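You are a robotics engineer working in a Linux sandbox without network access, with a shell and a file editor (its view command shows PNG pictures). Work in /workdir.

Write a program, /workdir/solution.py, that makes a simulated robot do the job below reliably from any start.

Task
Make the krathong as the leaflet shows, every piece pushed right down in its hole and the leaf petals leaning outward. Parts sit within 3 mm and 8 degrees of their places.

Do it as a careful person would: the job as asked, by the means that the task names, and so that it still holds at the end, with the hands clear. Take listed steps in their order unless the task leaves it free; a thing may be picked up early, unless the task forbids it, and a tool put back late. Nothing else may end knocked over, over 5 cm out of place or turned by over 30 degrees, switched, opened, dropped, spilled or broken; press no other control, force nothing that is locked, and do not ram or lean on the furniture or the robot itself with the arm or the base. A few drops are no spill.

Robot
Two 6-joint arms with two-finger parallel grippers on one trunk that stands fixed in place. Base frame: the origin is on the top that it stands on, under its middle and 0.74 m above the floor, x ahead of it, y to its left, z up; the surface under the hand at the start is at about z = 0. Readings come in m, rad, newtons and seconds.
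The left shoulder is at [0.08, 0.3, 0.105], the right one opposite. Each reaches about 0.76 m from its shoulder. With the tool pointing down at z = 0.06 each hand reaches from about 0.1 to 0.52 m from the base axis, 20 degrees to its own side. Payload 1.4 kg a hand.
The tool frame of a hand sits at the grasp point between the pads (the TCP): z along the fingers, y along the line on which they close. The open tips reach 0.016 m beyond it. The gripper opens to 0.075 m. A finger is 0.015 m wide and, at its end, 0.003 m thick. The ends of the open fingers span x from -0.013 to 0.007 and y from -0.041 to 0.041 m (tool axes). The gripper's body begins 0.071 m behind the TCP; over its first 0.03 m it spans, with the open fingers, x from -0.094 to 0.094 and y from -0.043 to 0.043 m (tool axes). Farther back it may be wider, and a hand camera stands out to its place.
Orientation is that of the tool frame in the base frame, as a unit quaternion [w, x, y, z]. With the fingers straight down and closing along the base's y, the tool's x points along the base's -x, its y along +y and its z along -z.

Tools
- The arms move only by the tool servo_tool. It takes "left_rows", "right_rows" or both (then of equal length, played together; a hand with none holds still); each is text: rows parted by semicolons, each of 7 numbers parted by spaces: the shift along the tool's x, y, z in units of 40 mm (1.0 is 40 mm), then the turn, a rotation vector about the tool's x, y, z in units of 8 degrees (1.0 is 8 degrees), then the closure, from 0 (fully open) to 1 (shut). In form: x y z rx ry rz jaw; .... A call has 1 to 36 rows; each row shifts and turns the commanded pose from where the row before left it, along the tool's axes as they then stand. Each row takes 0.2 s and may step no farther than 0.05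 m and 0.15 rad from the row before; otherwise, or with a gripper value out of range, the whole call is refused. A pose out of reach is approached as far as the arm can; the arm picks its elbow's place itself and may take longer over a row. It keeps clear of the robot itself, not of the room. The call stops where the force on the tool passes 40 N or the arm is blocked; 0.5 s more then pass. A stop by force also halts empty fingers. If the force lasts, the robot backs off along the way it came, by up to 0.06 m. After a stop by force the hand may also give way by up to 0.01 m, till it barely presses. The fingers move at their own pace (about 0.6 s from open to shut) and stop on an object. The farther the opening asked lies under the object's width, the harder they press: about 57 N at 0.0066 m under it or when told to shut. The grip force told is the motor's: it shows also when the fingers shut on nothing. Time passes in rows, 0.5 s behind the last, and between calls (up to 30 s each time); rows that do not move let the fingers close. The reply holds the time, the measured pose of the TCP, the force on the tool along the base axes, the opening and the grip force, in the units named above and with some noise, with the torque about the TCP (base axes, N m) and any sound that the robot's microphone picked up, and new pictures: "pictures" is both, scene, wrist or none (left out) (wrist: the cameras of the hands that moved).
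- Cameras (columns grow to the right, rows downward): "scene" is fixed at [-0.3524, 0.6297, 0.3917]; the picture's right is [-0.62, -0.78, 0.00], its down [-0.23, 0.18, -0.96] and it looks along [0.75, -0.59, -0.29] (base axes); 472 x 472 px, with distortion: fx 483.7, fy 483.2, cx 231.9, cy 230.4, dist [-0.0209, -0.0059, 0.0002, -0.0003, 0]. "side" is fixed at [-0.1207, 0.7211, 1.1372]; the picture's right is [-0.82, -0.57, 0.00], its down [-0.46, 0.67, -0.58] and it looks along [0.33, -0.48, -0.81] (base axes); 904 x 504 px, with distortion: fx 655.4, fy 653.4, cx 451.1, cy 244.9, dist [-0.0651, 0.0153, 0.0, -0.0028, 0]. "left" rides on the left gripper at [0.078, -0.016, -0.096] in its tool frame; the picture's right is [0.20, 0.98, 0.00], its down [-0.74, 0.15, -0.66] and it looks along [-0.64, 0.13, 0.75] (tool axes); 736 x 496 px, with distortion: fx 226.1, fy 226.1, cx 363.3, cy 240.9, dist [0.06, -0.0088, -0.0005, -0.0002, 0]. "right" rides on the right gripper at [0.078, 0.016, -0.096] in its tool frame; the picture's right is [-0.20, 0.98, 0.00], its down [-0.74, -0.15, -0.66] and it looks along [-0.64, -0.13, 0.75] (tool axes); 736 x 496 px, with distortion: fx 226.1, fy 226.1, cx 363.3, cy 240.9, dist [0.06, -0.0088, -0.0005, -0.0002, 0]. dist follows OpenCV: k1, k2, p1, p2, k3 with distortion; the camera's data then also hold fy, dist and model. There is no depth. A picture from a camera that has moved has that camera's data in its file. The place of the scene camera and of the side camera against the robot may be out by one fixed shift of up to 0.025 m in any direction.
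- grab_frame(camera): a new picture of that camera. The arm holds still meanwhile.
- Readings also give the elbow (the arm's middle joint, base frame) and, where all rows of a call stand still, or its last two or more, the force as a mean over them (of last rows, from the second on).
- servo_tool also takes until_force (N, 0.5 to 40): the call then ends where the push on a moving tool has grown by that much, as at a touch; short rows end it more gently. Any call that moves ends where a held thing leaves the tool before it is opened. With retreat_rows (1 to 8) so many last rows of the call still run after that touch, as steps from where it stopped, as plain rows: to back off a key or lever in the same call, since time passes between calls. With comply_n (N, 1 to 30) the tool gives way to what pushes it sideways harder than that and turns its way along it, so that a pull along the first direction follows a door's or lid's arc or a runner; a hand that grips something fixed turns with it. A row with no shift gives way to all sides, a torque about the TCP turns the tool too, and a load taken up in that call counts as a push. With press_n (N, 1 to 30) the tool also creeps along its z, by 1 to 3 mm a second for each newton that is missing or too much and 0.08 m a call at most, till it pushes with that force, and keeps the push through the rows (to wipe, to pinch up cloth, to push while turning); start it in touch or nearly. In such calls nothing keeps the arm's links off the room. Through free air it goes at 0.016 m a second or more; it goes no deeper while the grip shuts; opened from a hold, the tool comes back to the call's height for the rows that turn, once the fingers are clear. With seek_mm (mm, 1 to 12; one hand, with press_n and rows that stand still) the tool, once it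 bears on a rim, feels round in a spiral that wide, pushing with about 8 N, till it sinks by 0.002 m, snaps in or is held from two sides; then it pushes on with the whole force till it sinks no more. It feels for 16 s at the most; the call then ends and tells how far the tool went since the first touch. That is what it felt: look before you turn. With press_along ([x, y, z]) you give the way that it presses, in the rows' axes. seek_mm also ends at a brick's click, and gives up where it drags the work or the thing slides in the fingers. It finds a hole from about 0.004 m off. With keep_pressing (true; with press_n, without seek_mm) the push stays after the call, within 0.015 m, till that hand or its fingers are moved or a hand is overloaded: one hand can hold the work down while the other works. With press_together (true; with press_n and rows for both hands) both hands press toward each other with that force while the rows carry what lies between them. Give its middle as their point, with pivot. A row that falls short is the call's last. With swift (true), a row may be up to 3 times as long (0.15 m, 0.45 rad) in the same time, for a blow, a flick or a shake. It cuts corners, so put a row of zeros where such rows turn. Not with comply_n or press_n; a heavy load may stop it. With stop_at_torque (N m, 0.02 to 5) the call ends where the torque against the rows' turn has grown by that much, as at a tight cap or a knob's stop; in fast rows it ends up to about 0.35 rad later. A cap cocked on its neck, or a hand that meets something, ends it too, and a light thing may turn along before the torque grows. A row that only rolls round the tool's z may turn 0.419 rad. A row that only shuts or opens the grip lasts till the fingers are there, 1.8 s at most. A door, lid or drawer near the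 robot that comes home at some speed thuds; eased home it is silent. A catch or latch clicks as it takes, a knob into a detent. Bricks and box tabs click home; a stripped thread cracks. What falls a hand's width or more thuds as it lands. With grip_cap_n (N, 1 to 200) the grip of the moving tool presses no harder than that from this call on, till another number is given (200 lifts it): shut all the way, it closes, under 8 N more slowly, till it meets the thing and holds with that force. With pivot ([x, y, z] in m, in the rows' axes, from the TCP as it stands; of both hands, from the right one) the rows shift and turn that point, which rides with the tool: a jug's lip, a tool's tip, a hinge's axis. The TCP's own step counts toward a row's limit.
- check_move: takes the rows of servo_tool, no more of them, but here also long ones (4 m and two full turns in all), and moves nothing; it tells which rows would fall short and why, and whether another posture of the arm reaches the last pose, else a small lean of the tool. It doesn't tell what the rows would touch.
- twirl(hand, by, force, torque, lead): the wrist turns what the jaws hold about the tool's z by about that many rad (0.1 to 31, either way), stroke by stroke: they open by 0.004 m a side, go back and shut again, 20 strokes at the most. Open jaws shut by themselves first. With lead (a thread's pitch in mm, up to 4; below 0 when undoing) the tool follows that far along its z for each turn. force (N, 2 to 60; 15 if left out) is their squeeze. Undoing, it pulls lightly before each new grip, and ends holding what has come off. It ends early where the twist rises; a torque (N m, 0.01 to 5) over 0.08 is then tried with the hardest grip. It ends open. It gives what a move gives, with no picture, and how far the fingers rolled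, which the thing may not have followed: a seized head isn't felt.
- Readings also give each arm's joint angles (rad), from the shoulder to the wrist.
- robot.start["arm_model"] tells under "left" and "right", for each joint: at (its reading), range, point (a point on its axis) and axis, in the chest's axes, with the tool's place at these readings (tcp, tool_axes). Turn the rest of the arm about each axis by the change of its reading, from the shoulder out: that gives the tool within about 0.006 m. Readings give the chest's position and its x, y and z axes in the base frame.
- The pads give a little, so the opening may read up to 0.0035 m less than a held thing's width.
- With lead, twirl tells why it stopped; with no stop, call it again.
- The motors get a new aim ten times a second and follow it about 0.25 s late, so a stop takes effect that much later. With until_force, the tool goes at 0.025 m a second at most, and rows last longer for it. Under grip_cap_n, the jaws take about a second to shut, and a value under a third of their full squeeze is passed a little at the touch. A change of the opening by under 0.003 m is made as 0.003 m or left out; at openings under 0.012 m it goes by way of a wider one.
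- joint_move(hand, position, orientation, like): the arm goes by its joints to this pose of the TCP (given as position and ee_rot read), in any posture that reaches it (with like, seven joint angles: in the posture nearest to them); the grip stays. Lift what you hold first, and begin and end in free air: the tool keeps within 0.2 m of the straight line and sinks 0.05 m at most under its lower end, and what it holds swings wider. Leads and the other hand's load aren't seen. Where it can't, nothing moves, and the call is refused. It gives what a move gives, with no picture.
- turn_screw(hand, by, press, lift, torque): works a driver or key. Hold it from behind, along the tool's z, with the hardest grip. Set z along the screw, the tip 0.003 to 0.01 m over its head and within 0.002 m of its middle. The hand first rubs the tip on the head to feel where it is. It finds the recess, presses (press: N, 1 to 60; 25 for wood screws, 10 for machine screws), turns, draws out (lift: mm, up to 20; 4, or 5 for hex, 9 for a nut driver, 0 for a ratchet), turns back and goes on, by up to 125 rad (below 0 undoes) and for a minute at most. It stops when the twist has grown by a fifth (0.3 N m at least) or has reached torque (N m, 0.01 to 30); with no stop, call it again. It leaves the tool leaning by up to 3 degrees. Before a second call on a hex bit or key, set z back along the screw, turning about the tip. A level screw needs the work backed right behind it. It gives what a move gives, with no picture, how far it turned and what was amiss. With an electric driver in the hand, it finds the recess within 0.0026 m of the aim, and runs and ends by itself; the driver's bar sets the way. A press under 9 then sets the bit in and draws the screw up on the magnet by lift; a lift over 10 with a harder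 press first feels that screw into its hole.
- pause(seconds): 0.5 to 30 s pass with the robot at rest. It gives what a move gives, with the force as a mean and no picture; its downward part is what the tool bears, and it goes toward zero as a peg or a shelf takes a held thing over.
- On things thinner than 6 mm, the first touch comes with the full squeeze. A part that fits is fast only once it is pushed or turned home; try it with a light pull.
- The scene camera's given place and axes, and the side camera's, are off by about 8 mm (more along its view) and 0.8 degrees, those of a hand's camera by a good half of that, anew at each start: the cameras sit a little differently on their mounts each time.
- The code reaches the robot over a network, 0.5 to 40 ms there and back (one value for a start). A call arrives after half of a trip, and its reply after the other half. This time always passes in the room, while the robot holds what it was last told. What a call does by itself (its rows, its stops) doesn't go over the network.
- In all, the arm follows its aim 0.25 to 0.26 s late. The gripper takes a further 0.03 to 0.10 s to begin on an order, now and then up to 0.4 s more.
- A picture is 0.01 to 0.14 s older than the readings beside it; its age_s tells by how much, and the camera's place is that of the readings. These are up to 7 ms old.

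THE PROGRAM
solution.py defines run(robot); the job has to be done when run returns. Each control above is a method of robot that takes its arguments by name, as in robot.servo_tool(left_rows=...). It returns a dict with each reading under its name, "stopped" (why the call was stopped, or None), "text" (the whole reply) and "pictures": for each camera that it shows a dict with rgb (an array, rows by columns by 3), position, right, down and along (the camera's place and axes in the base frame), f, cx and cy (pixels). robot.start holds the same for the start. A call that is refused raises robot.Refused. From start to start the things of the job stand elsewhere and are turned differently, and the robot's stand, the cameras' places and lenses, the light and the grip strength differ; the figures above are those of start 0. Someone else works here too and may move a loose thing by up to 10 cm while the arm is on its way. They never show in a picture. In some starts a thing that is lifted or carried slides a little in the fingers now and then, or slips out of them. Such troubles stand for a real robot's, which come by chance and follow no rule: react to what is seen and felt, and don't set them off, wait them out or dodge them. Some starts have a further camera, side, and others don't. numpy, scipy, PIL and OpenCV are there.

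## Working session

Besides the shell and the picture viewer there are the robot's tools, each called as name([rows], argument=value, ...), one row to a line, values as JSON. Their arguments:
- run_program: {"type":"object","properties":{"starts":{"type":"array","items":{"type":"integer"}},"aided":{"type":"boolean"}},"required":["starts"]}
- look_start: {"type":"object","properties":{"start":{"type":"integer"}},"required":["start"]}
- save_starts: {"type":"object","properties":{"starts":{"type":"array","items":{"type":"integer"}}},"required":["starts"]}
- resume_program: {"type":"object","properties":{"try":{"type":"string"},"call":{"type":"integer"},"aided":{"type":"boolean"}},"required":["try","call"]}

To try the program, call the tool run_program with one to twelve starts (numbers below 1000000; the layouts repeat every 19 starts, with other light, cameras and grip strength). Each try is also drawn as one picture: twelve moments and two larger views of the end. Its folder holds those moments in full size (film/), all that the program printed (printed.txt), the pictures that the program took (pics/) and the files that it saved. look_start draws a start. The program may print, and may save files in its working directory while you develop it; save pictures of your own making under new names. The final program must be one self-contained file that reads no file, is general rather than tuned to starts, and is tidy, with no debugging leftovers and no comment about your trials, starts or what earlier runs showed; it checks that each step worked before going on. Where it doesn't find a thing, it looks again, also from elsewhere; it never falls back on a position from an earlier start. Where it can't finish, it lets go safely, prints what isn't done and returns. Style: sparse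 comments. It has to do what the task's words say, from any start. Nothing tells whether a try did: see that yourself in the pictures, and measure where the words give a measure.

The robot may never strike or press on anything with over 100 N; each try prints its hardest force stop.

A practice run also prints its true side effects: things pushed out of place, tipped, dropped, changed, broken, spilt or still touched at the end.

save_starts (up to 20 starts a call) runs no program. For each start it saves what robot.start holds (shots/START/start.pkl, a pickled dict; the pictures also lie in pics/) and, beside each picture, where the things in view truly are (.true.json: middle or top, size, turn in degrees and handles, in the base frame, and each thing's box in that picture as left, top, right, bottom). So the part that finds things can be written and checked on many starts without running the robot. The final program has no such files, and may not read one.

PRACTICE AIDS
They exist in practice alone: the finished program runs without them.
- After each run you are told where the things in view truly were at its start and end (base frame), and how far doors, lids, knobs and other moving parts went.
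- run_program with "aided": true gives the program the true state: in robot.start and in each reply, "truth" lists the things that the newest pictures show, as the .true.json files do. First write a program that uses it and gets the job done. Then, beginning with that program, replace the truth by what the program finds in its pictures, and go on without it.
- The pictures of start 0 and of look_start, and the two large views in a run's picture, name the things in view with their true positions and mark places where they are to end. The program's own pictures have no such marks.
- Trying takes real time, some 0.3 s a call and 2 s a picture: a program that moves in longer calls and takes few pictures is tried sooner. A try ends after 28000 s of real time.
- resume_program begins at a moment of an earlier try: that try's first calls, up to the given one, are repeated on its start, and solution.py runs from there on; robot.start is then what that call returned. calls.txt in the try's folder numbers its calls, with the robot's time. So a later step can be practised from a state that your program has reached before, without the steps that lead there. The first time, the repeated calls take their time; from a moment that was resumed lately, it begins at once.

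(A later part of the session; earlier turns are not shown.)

```bash
cd /workdir && wc -l prog/*.py
```

```text
   175 prog/a_kin.py
   348 prog/b_fit.py
   136 prog/c_model.py
   323 prog/d_rig.py
   172 prog/e_see.py
   222 prog/f_find.py
   240 prog/g_scout.py
   421 prog/h_plan.py
   356 prog/i_work.py
   118 prog/j_job.py
  2511 total
```

```bash
cd /workdir && cat prog/a_kin.py prog/c_model.py
```

```text
"""Makes the krathong: finds the pieces with the hand cameras and sets them into the base in the leaflet's order."""
import contextlib
import functools
import itertools
import time
from collections import Counter
from types import SimpleNamespace

import cv2
import numpy as np
from scipy import ndimage, optimize
from scipy.spatial import ConvexHull, cKDTree
from scipy.spatial.distance import cdist
from scipy.spatial.transform import Rotation

MM = 0.001
DEG = np.pi / 180
EX, EY, EZ = np.eye(3)
SIDE = {'left': 1.0, 'right': -1.0}
RNG = np.random.default_rng(0)


class Setback(Exception):
    """A step did not work; the job looks again and goes on."""


# ---------------------------------------------------------------- poses, one or many at a time

def norm(v):
    return np.linalg.norm(v, axis=-1)


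def unit(v):
    v = np.asarray(v, float)
    return v / (norm(v)[..., None] + 1e-12)


def rot(v):
    v = np.asarray(v, float)
    if v.ndim == 1:
        return cv2.Rodrigues(v)[0]
    return Rotation.from_rotvec(v.reshape(-1, 3)).as_matrix().reshape(v.shape + (3,))


def turn(axis, angle):
    return rot(np.asarray(angle)[..., None] * axis)


def rotvec(R):
    return Rotation.from_matrix(R[..., :3, :3].reshape(-1, 3, 3)).as_rotvec().reshape(R.shape[:-2] + (3,))


def pose(R=np.eye(3), p=(0, 0, 0)):
    T = np.zeros(np.broadcast_shapes(np.shape(R)[:-2], np.shape(p)[:-1]) + (4, 4))
    T[..., :3, :3], T[..., :3, 3], T[..., 3, 3] = R, p, 1
    return T


def inv(T):
    R = T[..., :3, :3].swapaxes(-1, -2)
    return pose(R, -(R @ T[..., :3, 3:])[..., 0])


def apply(T, P):
    shift = T[..., None, :3, 3] if np.ndim(P) > 1 else T[..., :3, 3]
    return np.asarray(P) @ T[..., :3, :3].swapaxes(-1, -2) + shift


def twist(x):
    return pose(rot(x[..., 3:6]), x[..., :3])


def untwist(T):
    return np.concatenate([T[..., :3, 3], rotvec(T)], -1)


def shifted(T, d):
    return pose(T[..., :3, :3], T[..., :3, 3] + d)


def backed(T, d):
    return shifted(T, -d * T[..., :3, 2])


def frame(z, x):
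    z = unit(z)
    x = unit(x - z * (x * z).sum(-1, keepdims=True))
    return np.stack(np.broadcast_arrays(x, np.cross(z, x), z), -1)


def polar(a, elevation=0.0):
    a, elevation = np.broadcast_arrays(a, elevation)
    return np.stack([np.cos(a) * np.cos(elevation), np.sin(a) * np.cos(elevation), np.sin(elevation)], -1)


def wrap(a, period=2 * np.pi):
    return (a + period / 2) % period - period / 2


def heading(v):
    return np.arctan2(v[..., 1], v[..., 0])


def gap(A, B):
    return norm(A[..., :3, 3] - B[..., :3, 3]), norm(rotvec(inv(A) @ B))


def straight(A, B, step):
    """Poses along the line from A, which is left out, to B."""
    far, wide = gap(A, B)
    n = max(1, int(np.ceil(max(far, 0.15 * wide) / step)))
    return A @ twist(np.arange(1, n + 1)[:, None] / n * untwist(inv(A) @ B))


def along(a, b, step):
    n = max(1, int(round(norm(b - a) / step)))
    return a + (b - a) * ((np.arange(n) + 0.5) / n)[:, None]


# ---------------------------------------------------------------- kinematics

Q_LOW = np.array([-2.583, -1.535, 0.45, -1.535, 0.235, -2.059])
Q_HIGH = np.array([3.019, 2.059, 3.054, 1.535, 2.906, 2.059])
UPPER, FORE, FORE_UP, WRIST, HAND, CRANK = 0.264, 0.245, 0.06, 0.074, 0.1664, 0.044
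SHOULDER_R, SHOULDER_Z = 0.02, 0.105
TOOL_AT_REST = np.array([[0, 0, 1.0], [0, 1, 0], [-1, 0, 0]])


def foot(hand):
    return np.array([0.06, 0.3 * SIDE[hand], 0.0])


def chain(hand, q):
    """The tool's pose, and the places of shoulder, elbow, the forearm's two ends and the wrist."""
    s = SIDE[hand]
    R1 = turn(EZ, -s * q[..., 0])
    R3 = R1 @ turn(EY, q[..., 1] + q[..., 2] - np.pi / 2)
    R4 = R3 @ turn(EY, q[..., 3])
    R6 = R4 @ turn(EZ, s * (q[..., 4] - np.pi / 2)) @ turn(EX, -s * q[..., 5])
    shoulder = foot(hand) + R1 @ [SHOULDER_R, 0, SHOULDER_Z]
    elbow = shoulder + R1 @ turn(EY, q[..., 1]) @ [0, 0, UPPER]
    end = elbow + R3 @ [FORE, 0, FORE_UP]
    wrist = end + R4 @ [WRIST, 0, 0]
    tool = pose(R6 @ TOOL_AT_REST, wrist + R6 @ [HAND, 0, -CRANK])
    return tool, np.stack([shoulder, elbow, elbow + R3 @ [FORE_UP, 0, FORE_UP], end, wrist], -2)


def fk(hand, q):
    return chain(hand, q)[0]


def ik(hand, T):
    """Joint angles for tool poses; NaN where they are out of reach."""
    s = SIDE[hand]
    x, z = T[..., :3, 0], T[..., :3, 2]
    w = T[..., :3, 3] - CRANK * x - HAND * z - foot(hand)
    az = heading(w)
    c, n = np.cos(az), np.sin(az)
    pitch = np.arctan2(-z[..., 2], z[..., 0] * c + z[..., 1] * n)
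    yaw = np.arcsin(np.clip(z[..., 1] * c - z[..., 0] * n, -1, 1))
    r = norm(w[..., :2]) - SHOULDER_R - WRIST * np.cos(pitch)
    h = w[..., 2] - SHOULDER_Z + WRIST * np.sin(pitch)
    fore, d = np.hypot(FORE, FORE_UP), np.hypot(r, h)
    with np.errstate(invalid='ignore'):
        q2 = np.arctan2(r, h) - np.arccos((UPPER ** 2 + d ** 2 - fore ** 2) / (2 * UPPER * d))
        q3 = np.arccos((d ** 2 - UPPER ** 2 - fore ** 2) / (2 * UPPER * fore)) + np.arctan2(FORE_UP, FORE)
    up = polar(az, np.pi / 2 - pitch)
    q6 = -s * np.arctan2((x * np.cross(up, z)).sum(-1), -(x * up).sum(-1))
    return np.stack([-s * az, q2, q3, wrap(pitch - (q2 + q3 - np.pi / 2)), np.pi / 2 + s * yaw, q6], -1)


def slack(q):
    """How far the nearest joint is from its limit."""
    return np.nan_to_num(np.minimum(q - Q_LOW, Q_HIGH - q), nan=-1.0).min(-1)


# ---------------------------------------------------------------- the gripper and the things of the job

# Cuts through a finger: z, x of its back, and y of its inner and outer face beyond half the opening.
FINGER = MM * np.array([[16, -4, 0, 3], [13, -8, 0, 3.5], [1, -17, 0.5, 5.5], [-8, -24, 1, 7.5], [-20, -33, 1.6, 11],
                        [-38, -53, 2.6, 17], [-54, -82, 3.5, 24], [-61, -94, 4, 24], [-70, -94, 4, 24]])
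FINGER_FRONT = 6.5 * MM


@functools.lru_cache(None)
def gripper_at(half):
    solids = [Solid(box((-0.094, -0.045, -0.085), (0.005, 0.045, -0.07)))]
    for s in (-1, 1):
        for cuts in (FINGER[:4], FINGER[3:6], FINGER[5:]):
            solids.append(Solid([[x, s * (half + y), z] for z, back, *faces in cuts
                                 for x in (back, FINGER_FRONT) for y in faces]))
    return Shape(solids)


def gripper(width):
    return gripper_at(round(width / 2, 4))


def finger_balls():
    balls, z = [], FINGER[0, 0] - 1.6 * MM
    while z > FINGER[-1, 0]:
        back, inner, outer = (np.interp(-z, -FINGER[:, 0], FINGER[:, k]) for k in (1, 2, 3))
        r = (outer - inner) / 2
        xs = np.linspace(back + r, FINGER_FRONT - r, int((FINGER_FRONT - back - 2 * r) / (1.5 * r + MM)) + 2)
        balls += [[x, inner + r, z, r + 0.05 * max(0, 5 * MM - z)] for x in xs]
        z -= 1.4 * r + 0.7 * MM
    return np.array(balls)


FINGER_BALLS = finger_balls()
BODY_BALLS = MM * np.array([[x, y, -79, 13] for x in range(-86, 0, 16) for y in range(-36, 37, 18)]
                           + [[-44, 0, z, 35] for z in range(-112, -180, -22)]
                           + [[x, -x / 5, -118, 10] for x in range(-5, 70, 12)] + [[88, -18, -110, 24]])


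def hand_balls(hand, width, load=None):
    """Balls that fill a hand and its load, for one opening or many."""
    fixed = np.vstack([BODY_BALLS * [1, SIDE[hand], 1, 1]] + ([] if load is None else [load]))
    finger = FINGER_BALLS + np.multiply.outer(width, [[0, 0.5, 0, 0]])
    return np.concatenate([finger, finger * [1, -1, 1, 1], np.broadcast_to(fixed, np.shape(width) + fixed.shape)], -2)


BASE_TOP, BASE_RADIUS, BASE_COLOUR = 40 * MM, 92 * MM, (150, 148, 112)


def circle_of(kind, radius, count, start=0.0):
    angles = start + 2 * np.pi * np.arange(count) / count
    return [(kind, pose(turn(EZ, a - np.pi / 2), radius * polar(a))) for a in angles]


# A hole's frame lies in the base's top, with its y pointing outward.
HOLES = (circle_of('marigold', 49 * MM, 3, np.pi / 3) + circle_of('amaranth', 54 * MM, 3)
         + circle_of('petal', 81 * MM, 9) + circle_of('candle', 0, 1) + circle_of('incense', 27 * MM, 3))
MOUTHS = {'marigold': ring(3.5 * MM, n=10), 'amaranth': ring(2.85 * MM, n=8), 'candle': ring(6.25 * MM),
          'incense': ring(2.15 * MM, n=8),
          'petal': MM * np.array([[10.25, -2.35, 0], [10.25, 2.35, 0], [-10.25, 2.35, 0], [-10.25, -2.35, 0]])}


@functools.lru_cache(None)
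def base_shape(filled=()):
    marks = [(apply(T, MOUTHS[kind]), EZ, 'dark') for k, (kind, T) in enumerate(HOLES) if k not in filled]
    return Shape([Solid(lathe([(BASE_RADIUS, -BASE_TOP), (BASE_RADIUS, 0)], 36))], marks)


def mirrored(half):
    half = np.array(half, float)
    return np.vstack([half, half[::-1] * [-1, 1, 1]])


# A piece's frame is that of its hole when it is right down. Parts are given in mm.
PETAL_LAYERS = [[(17, 3.4, 0.7), (16.9, 5, 12.3), (1.3, 15.8, 49.3)], [(9.5, 4.6, 0.8), (9.3, 6.6, 12.5), (0.5, 12.2, 30.3)],
                [(17.5, -3.7, 0.5), (16.5, 0.5, 25.4)], [(9.9, -4.7, 0.7), (8.8, -2, 17.3)]]
PARTS = {
    'petal': [('green', box((-10, -1.5, -16.4), (10, 1.5, 1))),
              ('green', mirrored([(23.2, -2.3, 0), (23.2, 2.3, 0), (23.4, 1, 27.5), (23.4, 4.9, 27.5),
                                  (2.3, 16.1, 64.2), (2.3, 18.3, 64.2)])),
              ('white', lathe([(2, -3.2), (3.6, -0.7), (2.9, 1.6), (0.4, 4.1)], 8) + [0, 19.1, 67.4])],
    'marigold': [('green', lathe([(3.1, -16), (3.1, 2)], 10)), ('green', lathe([(5.2, 0.3), (7.8, 5)], 10)),
                 ('orange', lathe([(7, 5), (16.6, 9.5), (18.8, 14.2), (17, 21.5), (9.8, 26.8), (3, 28.7)], 14))],
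    'amaranth': [('green', lathe([(2.55, -16.2), (2.55, 2)], 10)), ('green', lathe([(2.55, -1.5), (6.2, 3.6)], 10)),
                 ('purple', lathe([(5.3, 2.3), (12.2, 9.1), (13.1, 13.6), (10.9, 20.3), (6.2, 25.8)], 12))],
    'candle': [('yellow', lathe([(6.4, -17), (6.4, 72.4)], 14)), ('white', lathe([(1, 72.4), (1, 81)], 6))],
    'incense': [('red', lathe([(1.9, -17), (1.9, 7.7)], 8)), ('tan', lathe([(1.8, 7.7), (1.8, 105.4)], 8))]}


@functools.lru_cache(None)
def piece_shape(kind, squash=1.0):
    """A piece, narrowed along its x as in a grip."""
    scale, marks = MM * np.array([squash, 1, 1]), []
    for k, layer in enumerate(PETAL_LAYERS if kind == 'petal' else ()):
        corners = mirrored(layer)[::-1 if k < 2 else 1] * scale
        marks.append((corners, unit(np.cross(corners, np.roll(corners, -1, 0)).sum(0)), 'light'))
    return Shape([Solid(points * scale, colour) for colour, points in PARTS[kind]], marks)


BOARD, RACK_TOP = MM * np.array([137, 150, 8.5]), 28.5 * MM
# A rack's bars: place, length, the kind of each hole, and the holes' spacing.
RACKS = {'left': [(x * MM, 250 * MM, ['petal'] * 3, 85 * MM) for x in (-85, 0, 85)],
         'right': [(-85 * MM, 230 * MM, ['marigold'] * 3, 80 * MM), (0, 230 * MM, ['amaranth'] * 3, 80 * MM),
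                   (85 * MM, 250 * MM, ['incense'] * 3 + ['candle'], 60 * MM)]}


def rack_holes(side):
    return [(kind, pose(turn(EZ, -np.pi / 2), (x, (k - (len(kinds) - 1) / 2) * spacing, RACK_TOP)))
            for x, _, kinds, spacing in RACKS[side] for k, kind in enumerate(kinds)]


@functools.lru_cache(None)
def rack_shape(side):
    tops = [np.array([[1, 1, 0], [-1, 1, 0], [-1, -1, 0], [1, -1, 0]]) * [13 * MM, length / 2, 0] + [x, 0, RACK_TOP]
            for x, length, _, _ in RACKS[side]]
    solids = [Solid(box(-BOARD * [1, 1, 0], BOARD), 'pale')] + [Solid(np.vstack([top, top * [1, 1, 0]])) for top in tops]
    marks = [(top, EZ, 'light') for top in tops] + [(apply(T, MOUTHS[kind]), EZ, 'dark') for kind, T in rack_holes(side)]
    return Shape(solids, marks, 7 * MM)


class Holder(Thing):
    """The base or a rack."""

    def __init__(self, shape, holes, T, spread=None):
        super().__init__(shape, T, spread)
        self.holes = holes


def block(low, high, T=np.eye(4)):
    return Thing(Shape([Solid(box(low, high))]), T)


# The trunk's pole and foot, and the plates under the arms.
STAND = [Thing(Shape([Solid(lathe([(r, 0), (r, top)], 8) - 0.03 * EX)])) for r, top in ((0.025, 1), (0.055, 0.07))]
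STAND += [block((0.025, y - 0.1, -0.01), (0.095, y + 0.1, 0.004)) for y in (-0.3, 0.3)]
```

```bash
cd /workdir && cat prog/d_rig.py
```

```text
# ---------------------------------------------------------------- the arms

OPEN = 75 * MM
ROOM, FAR = 10 * MM, 35 * MM
PARK, ALOFT = np.array([[0, -0.35, 1.6, 1.3, 1.57, 0], [0, -0.25, 0.9, 1.3, 1.57, 0]])
# How far the hand may go for a turn of each joint.
LEVERS = np.array([0.45, 0.45, 0.35, 0.25, 0.2, 0.12])
SHAKE = 0.012 * np.array([1, 1, -1.4, 0.8, -1, 1])
# What the readings may be out by: joint zeros, the foot's pose, the camera's pose on the hand, and sag.
ERROR_SPREAD = np.r_[DEG * np.array([1, 1, 1, 4, 4, 2]), [12 * MM] * 3, [DEG] * 3, [6 * MM] * 3, [0.5 * DEG] * 3,
                     [0.3 * DEG] * 4]


class Arm:
    def __init__(self, hand, start):
        self.hand, self.error, self.held = hand, np.zeros(len(ERROR_SPREAD)), None
        self.gains = np.ones(3, np.float32)
        # Near its present posture: how a picture has corrected the pose, and how far the aim must lead the tool.
        self.drift, self.lead = np.eye(4), np.zeros(3)
        self.read(start)
        self.aim, self.asked = self.q, OPEN
        picture = start['pictures'][hand]
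        self.lens = Lens(picture)
        self.given_mount = inv(fk(hand, self.q)) @ camera_pose(picture)

    def read(self, reply):
        angles = np.delete(reply[self.hand + '_joint angles'], 2)
        finer = ik(self.hand, pose(fk(self.hand, angles)[:3, :3], reply[self.hand + '_position']))
        self.q = finer if np.abs(finer - angles).max() < 0.01 else angles
        self.width, self.squeeze = reply[self.hand + '_grip_width'], reply[self.hand + '_gripper_force']

    def offsets(self, q, error):
        fore = q[..., 1] + q[..., 2] - np.pi / 2
        sag = np.zeros(np.shape(q))
        sag[..., 1] = error[18] * np.sin(q[..., 1]) + error[19] * np.cos(fore)
        sag[..., 2] = error[20] * np.cos(fore)
        sag[..., 3] = error[21] * np.cos(fore + q[..., 3])
        return error[:6] + sag

    def stand(self, error):
        return self.drift @ pose(p=foot(self.hand)) @ twist(error[6:12]) @ pose(p=-foot(self.hand))

    def mount(self, error=None):
        return self.given_mount @ twist((self.error if error is None else error)[12:18])

    def tool(self, q=None, error=None):
        """Where the tool truly is at these readings."""
        q, error = self.q if q is None else q, self.error if error is None else error
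        return self.stand(error) @ fk(self.hand, q + self.offsets(q, error))

    def joints(self, T):
        """The readings at which the tool truly is at these poses."""
        q = ik(self.hand, inv(self.stand(self.error)) @ T)
        return q - self.offsets(q - self.error[:6], self.error)

    def balls(self, q, width, load=None):
        """Centres and radii of balls that fill the arm: the links first, then the hand and its load."""
        stand, local = self.stand(self.error), hand_balls(self.hand, width, load)
        tool, points = chain(self.hand, q + self.offsets(q, self.error))
        up = np.cross(points[:, 4] - points[:, 3], np.cross(EZ, points[:, 0] - foot(self.hand)))
        corner = points[:, 1] + 0.035 * unit(points[:, 2] - points[:, 1] + 0.2 * (points[:, 1] - points[:, 0]))
        links = np.concatenate([LINK_BLEND @ points, np.stack([corner, points[:, 4] + 0.055 * unit(up)], 1)], 1)
        centres = np.concatenate([links, apply(tool, local[..., :3])], 1)
        return apply(stand, centres), np.r_[LINK_RADII, hand_balls(self.hand, 0, load)[:, 3]]

    def blockers(self, joints=5):
        """The arm as it hides things from a camera, up to a joint or whole."""
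        points = np.vstack([foot(self.hand), chain(self.hand, self.q + self.offsets(self.q, self.error))[1][:joints]])
        links = [Solid(np.vstack([a + 0.04 * BEVELS, b + 0.04 * BEVELS])) for a, b in zip(points, points[1:])]
        motor = Shape([Solid(lathe([(0.033, -0.08), (0.033, -0.2)], 8) - CRANK * EX),
                       Solid(box((0, -0.034, -0.122), (0.104, 0.01, -0.09)) * [1, SIDE[self.hand], 1])])
        hand = [Thing(motor, self.tool()), Thing(gripper(self.width), self.tool())]
        return [Thing(Shape(links), self.stand(self.error))] + hand * (joints == 5)


def link_balls():
    ends = np.eye(5)
    blend = [(1 - s) * ends[a] + s * ends[a + 1] for a, count in enumerate((6, 2, 5, 2)) for s in np.arange(count) / count]
    return np.array(blend + [ends[4]]), MM * np.array([60] + [48] * 5 + [55] * 2 + [45] * 5 + [52] * 3 + [55, 48])


LINK_BLEND, LINK_RADII = link_balls()
LINKS = len(LINK_RADII)


class Balls:
    """An arm as an obstacle."""

    def __init__(self, centres, radii):
        self.centres, self.radii = centres, radii
        self.points = np.vstack([centres - radii[:, None], centres + radii[:, None]])

    def distance(self, P):
        return (cdist(P, self.centres) - self.radii).min(1)


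def gaps(centres, radii, things):
    """The gap between each ball and the nearest thing or the table, up to FAR."""
    flat, r = centres.reshape(-1, 3), np.broadcast_to(radii, centres.shape[:-1]).ravel()
    out = np.minimum(flat[:, 2] - r, FAR)
    low = np.flatnonzero(flat[:, 2] - r < 0.15 + FAR)
    for thing in things:
        T = thing.T
        corners = apply(T, thing.shape.points)
        a, b = corners.min(0), corners.max(0)
        near = low if b[2] < 0.15 else np.arange(len(flat))
        for k in (1, 0, 2):
            near = near[np.abs(flat[near, k] - (a[k] + b[k]) / 2) - r[near] < (b[k] - a[k]) / 2 + FAR]
        if len(near):
            out[near] = np.minimum(out[near], thing.shape.distance(apply(inv(T), flat[near])) - r[near])
    return out.reshape(centres.shape[:-1])


def rod_distance(P, a, b):
    t = (((P - a) * (b - a)).sum(-1) / ((b - a) ** 2).sum(-1)).clip(0, 1)
    return norm(P - a - t[..., None] * (b - a))


class Rig:
    """Moves the arms round what is known to be on the table."""

    def __init__(self, robot):
        self.robot = robot
        self.left, self.right = Arm('left', robot.start), Arm('right', robot.start)
        self.arms = (self.left, self.right)

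    def other(self, arm):
        return self.right if arm is self.left else self.left

    def obstacles(self):
        raise NotImplementedError

    def load(self, arm):
        return None

    def as_obstacle(self, arm, q=None, width=None, margin=14 * MM):
        centres, radii = arm.balls((arm.q if q is None else q)[None], arm.width if width is None else width,
                                   self.load(arm))
        return Thing(Balls(centres[0], radii + margin))

    def room(self, arm, q, width, things, load=None, each=False):
        """The least gap between the arm, in each of these postures, and the things or the robot itself."""
        centres, radii = arm.balls(q, width, load)
        out = gaps(centres[:, 2:], radii[2:], things)
        hand, wrist = centres[:, LINKS:], centres[:, LINKS - 3] - foot(arm.hand)
        own = [rod_distance(hand, foot(side), foot(side) + [0.01, 0, SHOULDER_Z]) - 0.05 for side in SIDE]
        own = np.min(own + [rod_distance(hand, centres[:, :1], centres[:, 6:7]) - 0.045], 0) - radii[LINKS:]
        # With its wrist over its foot, an arm can't follow the rows.
        ahead = (wrist * polar(-SIDE[arm.hand] * q[:, 0])).sum(1) - 0.05
        out = np.minimum(np.minimum(out[:, LINKS - 2:], own), np.minimum(out[:, :LINKS - 2].min(1), ahead)[:, None])
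        return out if each else out.min(1)

    def rows(self, arm, path, width):
        T = fk(arm.hand, np.vstack([arm.aim, path]))
        steps = untwist(inv(T[:-1]) @ T[1:]) / np.repeat([40 * MM, 8 * DEG], 3)
        return ';'.join(' '.join('%.6f' % v for v in [*step, 1 - width / OPEN]) for step in steps)

    def play(self, arm, path, **options):
        for k in range(0, len(path), 36):
            part = np.array(path[k:k + 36])
            reply = self.robot.servo_tool(**{arm.hand + '_rows': self.rows(arm, part, arm.asked)}, **options)
            for each in self.arms:
                each.read(reply)
            trouble = reply['stopped'] or next((v for key, v in reply.items() if 'out of reach' in key), None)
            arm.aim = arm.q if trouble else part[-1]
            if trouble:
                raise Setback(trouble)

    def grip(self, arm, width, **options):
        arm.asked = width
        with contextlib.suppress(Setback):
            self.play(arm, [arm.aim], **options)

    def slide(self, arm, stops, step=8 * MM, shake=0.0, **options):
        """Goes along straight lines, bent only where a joint would pass its limit. Shaking undoes the joints' friction."""
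        stops = [arm.tool(arm.aim), *shifted(np.reshape(stops, (-1, 4, 4)), arm.lead)]
        path = arm.joints(np.vstack([straight(A, B, step) for A, B in zip(stops, stops[1:])]))
        if slack(path).min() < -0.15:
            raise Setback('out of reach')
        if shake:
            path = np.vstack([path] + [path[-1]] * 8)
            k = np.arange(len(path))[::-1, None]
            path = path + shake * SHAKE * (-1) ** k * np.minimum(k / 8, 1) * ((k <= 8) | (step < MM))
        self.play(arm, path.clip(Q_LOW, Q_HIGH), **options)

    def settle(self, arm, T, within=0.7 * MM, point=np.zeros(3), shake=0.8):
        """Corrects the aim till the readings put this point of the tool in its place."""
        for gain in (0.7, 0.5, 0.4, 0.3):
            self.slide(arm, T, shake=shake)
            miss = apply(T, point) - apply(arm.tool(), point)
            if norm(miss * [1, 1, 0.5]) < within:
                return
            arm.lead = (arm.lead + gain * miss).clip(-8 * MM, 8 * MM)
        if norm(miss * [1, 1, 0.5]) > 6 * MM:
            raise Setback('something is in the way of the %s hand' % arm.hand)

    def raised(self, arm, q, rise):
        """A posture with the tool higher by so much, leaning outward as far as it has to."""
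        T = arm.tool(q)
        axis = unit(np.cross(T[:3, 3] - foot(arm.hand), EZ))
        options = arm.joints(pose(turn(axis, DEG * np.arange(0, 60, 2)) @ T[:3, :3], T[:3, 3] + rise * EZ))
        fine = slack(options) > 0.02
        return options[np.argmax(fine)] if fine.any() else q

    def trace(self, arm, stops, things):
        """Postures at short steps through the stops, and the room at each."""
        path = [stops[0][None]]
        for a, b in zip(stops, stops[1:]):
            n = int(np.abs(b - a) @ LEVERS / (9 * MM)) + 1
            path.append(a + (b - a) * np.arange(1, n + 1)[:, None] / n)
        path = np.vstack(path)
        return path, self.room(arm, path, max(arm.asked, arm.width), things, self.load(arm))

    def stops(self, arm, ends, things, patience):
        """Postures between which the arm keeps clear: over the top if that does, else by trees grown from both ends."""
        least = np.minimum(self.room(arm, ends, max(arm.asked, arm.width), things, self.load(arm)), ROOM) - 1.5 * MM

        def reach(*stops):
            path, room = self.trace(arm, stops, things)
            tight = room < (least + 0.05 * np.abs(path[:, None] - ends) @ LEVERS).min(1).clip(None, ROOM)
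            return not tight.any(), path[max(np.argmax(np.r_[tight, True]) - 1, 0)]

        def nearest(tree, q):
            return min(tree, key=lambda branch: np.abs(branch[-1] - q) @ LEVERS)

        for attempt in range(14):
            rises = RNG.uniform(0.01, 0.07 if attempt < 7 else 0.2, 2)
            stops = [ends[0], *[self.raised(arm, q, rise) for q, rise in zip(ends, rises) if attempt], ends[1]]
            if reach(*stops)[0]:
                return stops
        trees = [[[end]] for end in ends]
        for attempt in range(patience):
            own, far = trees[attempt % 2], trees[1 - attempt % 2]
            aim = own[RNG.integers(len(own))][-1]
            aim = self.raised(arm, aim, RNG.uniform(0, 0.1)) + RNG.normal(0, 0.3 * RNG.random() ** 2, 6) / LEVERS * 0.6
            branch = nearest(own, aim)
            tip = reach(branch[-1], aim.clip(Q_LOW + 0.03, Q_HIGH - 0.03))[1]
            if np.abs(tip - branch[-1]).max() > 0.02:
                own.append(branch + [tip])
                other = nearest(far, tip)
                if reach(tip, other[-1])[0]:
                    found = (own[-1] + other[::-1])[::-1 if attempt % 2 else 1]
                    stops, k = found[:1], 0
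                    while k < len(found) - 1:
                        k = next(n for n in range(len(found) - 1, k, -1) if n == k + 1 or reach(found[k], found[n])[0])
                        stops.append(found[k])
                    return stops
        return None

    def route(self, arm, goal, things, patience=500):
        """Rows to the goal that keep clear of the things and the other arm; short ones where it is tight."""
        ends, other = np.array([arm.aim, goal]), self.as_obstacle(self.other(arm))
        centres, radii = arm.balls(ends, max(arm.asked, arm.width), self.load(arm))
        other.shape.radii -= np.clip(ROOM - min((other.distance(each) - radii).min() for each in centres), 0, 14 * MM)
        things = things + [other]
        stops = self.stops(arm, ends, things, patience)
        if stops is None:
            return None
        path, room = self.trace(arm, stops, things)
        T = fk(arm.hand, path)
        far, wide = gap(T[:-1], T[1:])
        way = np.r_[0, np.cumsum(np.maximum(far, 0.3 * wide))]
        pace = np.minimum(1.1 * ndimage.minimum_filter1d(room, 5), 12 * MM + 0.6 * (way[-1] - way)).clip(8 * MM, 38 * MM)
        ticks = np.r_[0, np.cumsum(np.diff(way) / pace[1:])]
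        at = np.linspace(0, ticks[-1], int(ticks[-1]) + 2)[1:]
        return np.stack([np.interp(at, ticks, angles) for angles in path.T], -1)

    def travel(self, arm, goal, make_way=False, patience=500):
        """Goes to a posture; the other arm makes way if it may and has to."""
        if np.isnan(goal).any():
            raise Setback('out of reach')
        other, goal, path = self.other(arm), goal.clip(Q_LOW + 0.01, Q_HIGH - 0.01), None
        arm.drift, arm.lead = np.eye(4), np.zeros(3)
        for aside in [other.q, PARK, ALOFT][:3 if make_way else 1]:
            last = aside is ALOFT or not make_way
            if path is None and (last or self.apart(arm, goal, other, aside) > 6 * ROOM):
                if aside is not other.q:
                    with contextlib.suppress(Setback):
                        self.travel(other, aside)
                path = self.route(arm, goal, self.obstacles(), patience if last else 80)
        if path is None:
            raise Setback('no clear way for the %s arm' % arm.hand)
        self.play(arm, [*path, goal, goal])

    def apart(self, arm, q, other, other_q):
        (a, ra), (b, rb) = arm.balls(q[None], OPEN), other.balls(other_q[None], OPEN)
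        return (cdist(a[0], b[0]) - ra[:, None] - rb).min()

    def look(self, arm, hiding=()):
        other = self.other(arm)
        for _ in range(3):
            picture = self.robot.grab_frame(camera=arm.hand)['pictures'][arm.hand]
            if gap(camera_pose(picture), fk(arm.hand, arm.q) @ arm.given_mount)[1] < 0.22 * DEG:
                break
            self.play(arm, [arm.aim])
        return View(arm, picture['rgb'], [*arm.blockers(3), *other.blockers(), *hiding])

    def viewpoints(self, arm, targets, distance, elevation, most=250, also=()):
        """Clear postures from which the hand's camera has one of the targets in its picture."""
        count, targets = 30000, np.atleast_2d(targets)
        targets = targets[RNG.integers(len(targets), size=count)]
        pitch, yaw, roll = RNG.uniform([0.2, -1, -2], [2.1, 1, 2], (count, 3)).T
        R = (turn(EZ, heading(targets - foot(arm.hand)) + RNG.normal(0, 0.3, count)) @ turn(EY, pitch)
             @ turn(EZ, yaw) @ turn(EX, roll) @ TOOL_AT_REST @ arm.mount()[:3, :3])
        spot = np.c_[RNG.uniform([-0.9, -0.8], [0.9, 0.1], (count, 2)), np.ones(count)]
        ray = (R @ unit(spot)[..., None])[..., 0]
        k = np.abs(np.arcsin(-ray[:, 2]) / DEG - np.mean(elevation)) < np.ptp(elevation) / 2
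        q = arm.joints(pose(R, targets - RNG.uniform(*distance, (count, 1)) * ray)[k] @ inv(arm.mount()))
        q = q[slack(q) > 0.04][:most]
        if not len(q):
            return q
        things = [*self.obstacles(), self.as_obstacle(self.other(arm)), *also]
        return q[self.room(arm, q, arm.asked, things, self.load(arm)) > ROOM + 2 * MM]

    def in_sight(self, arm, q, points, margin=15):
        """Which points the camera has in its picture, past its own fingers, in each posture."""
        local = apply(inv(arm.tool(q)), points)
        mount = arm.mount()
        seen = arm.lens.covers(apply(inv(mount), local), margin)
        seen[seen] = ~gripper(arm.asked).crossed(mount[:3, 3], local[seen], 3 * MM)
        return seen
```

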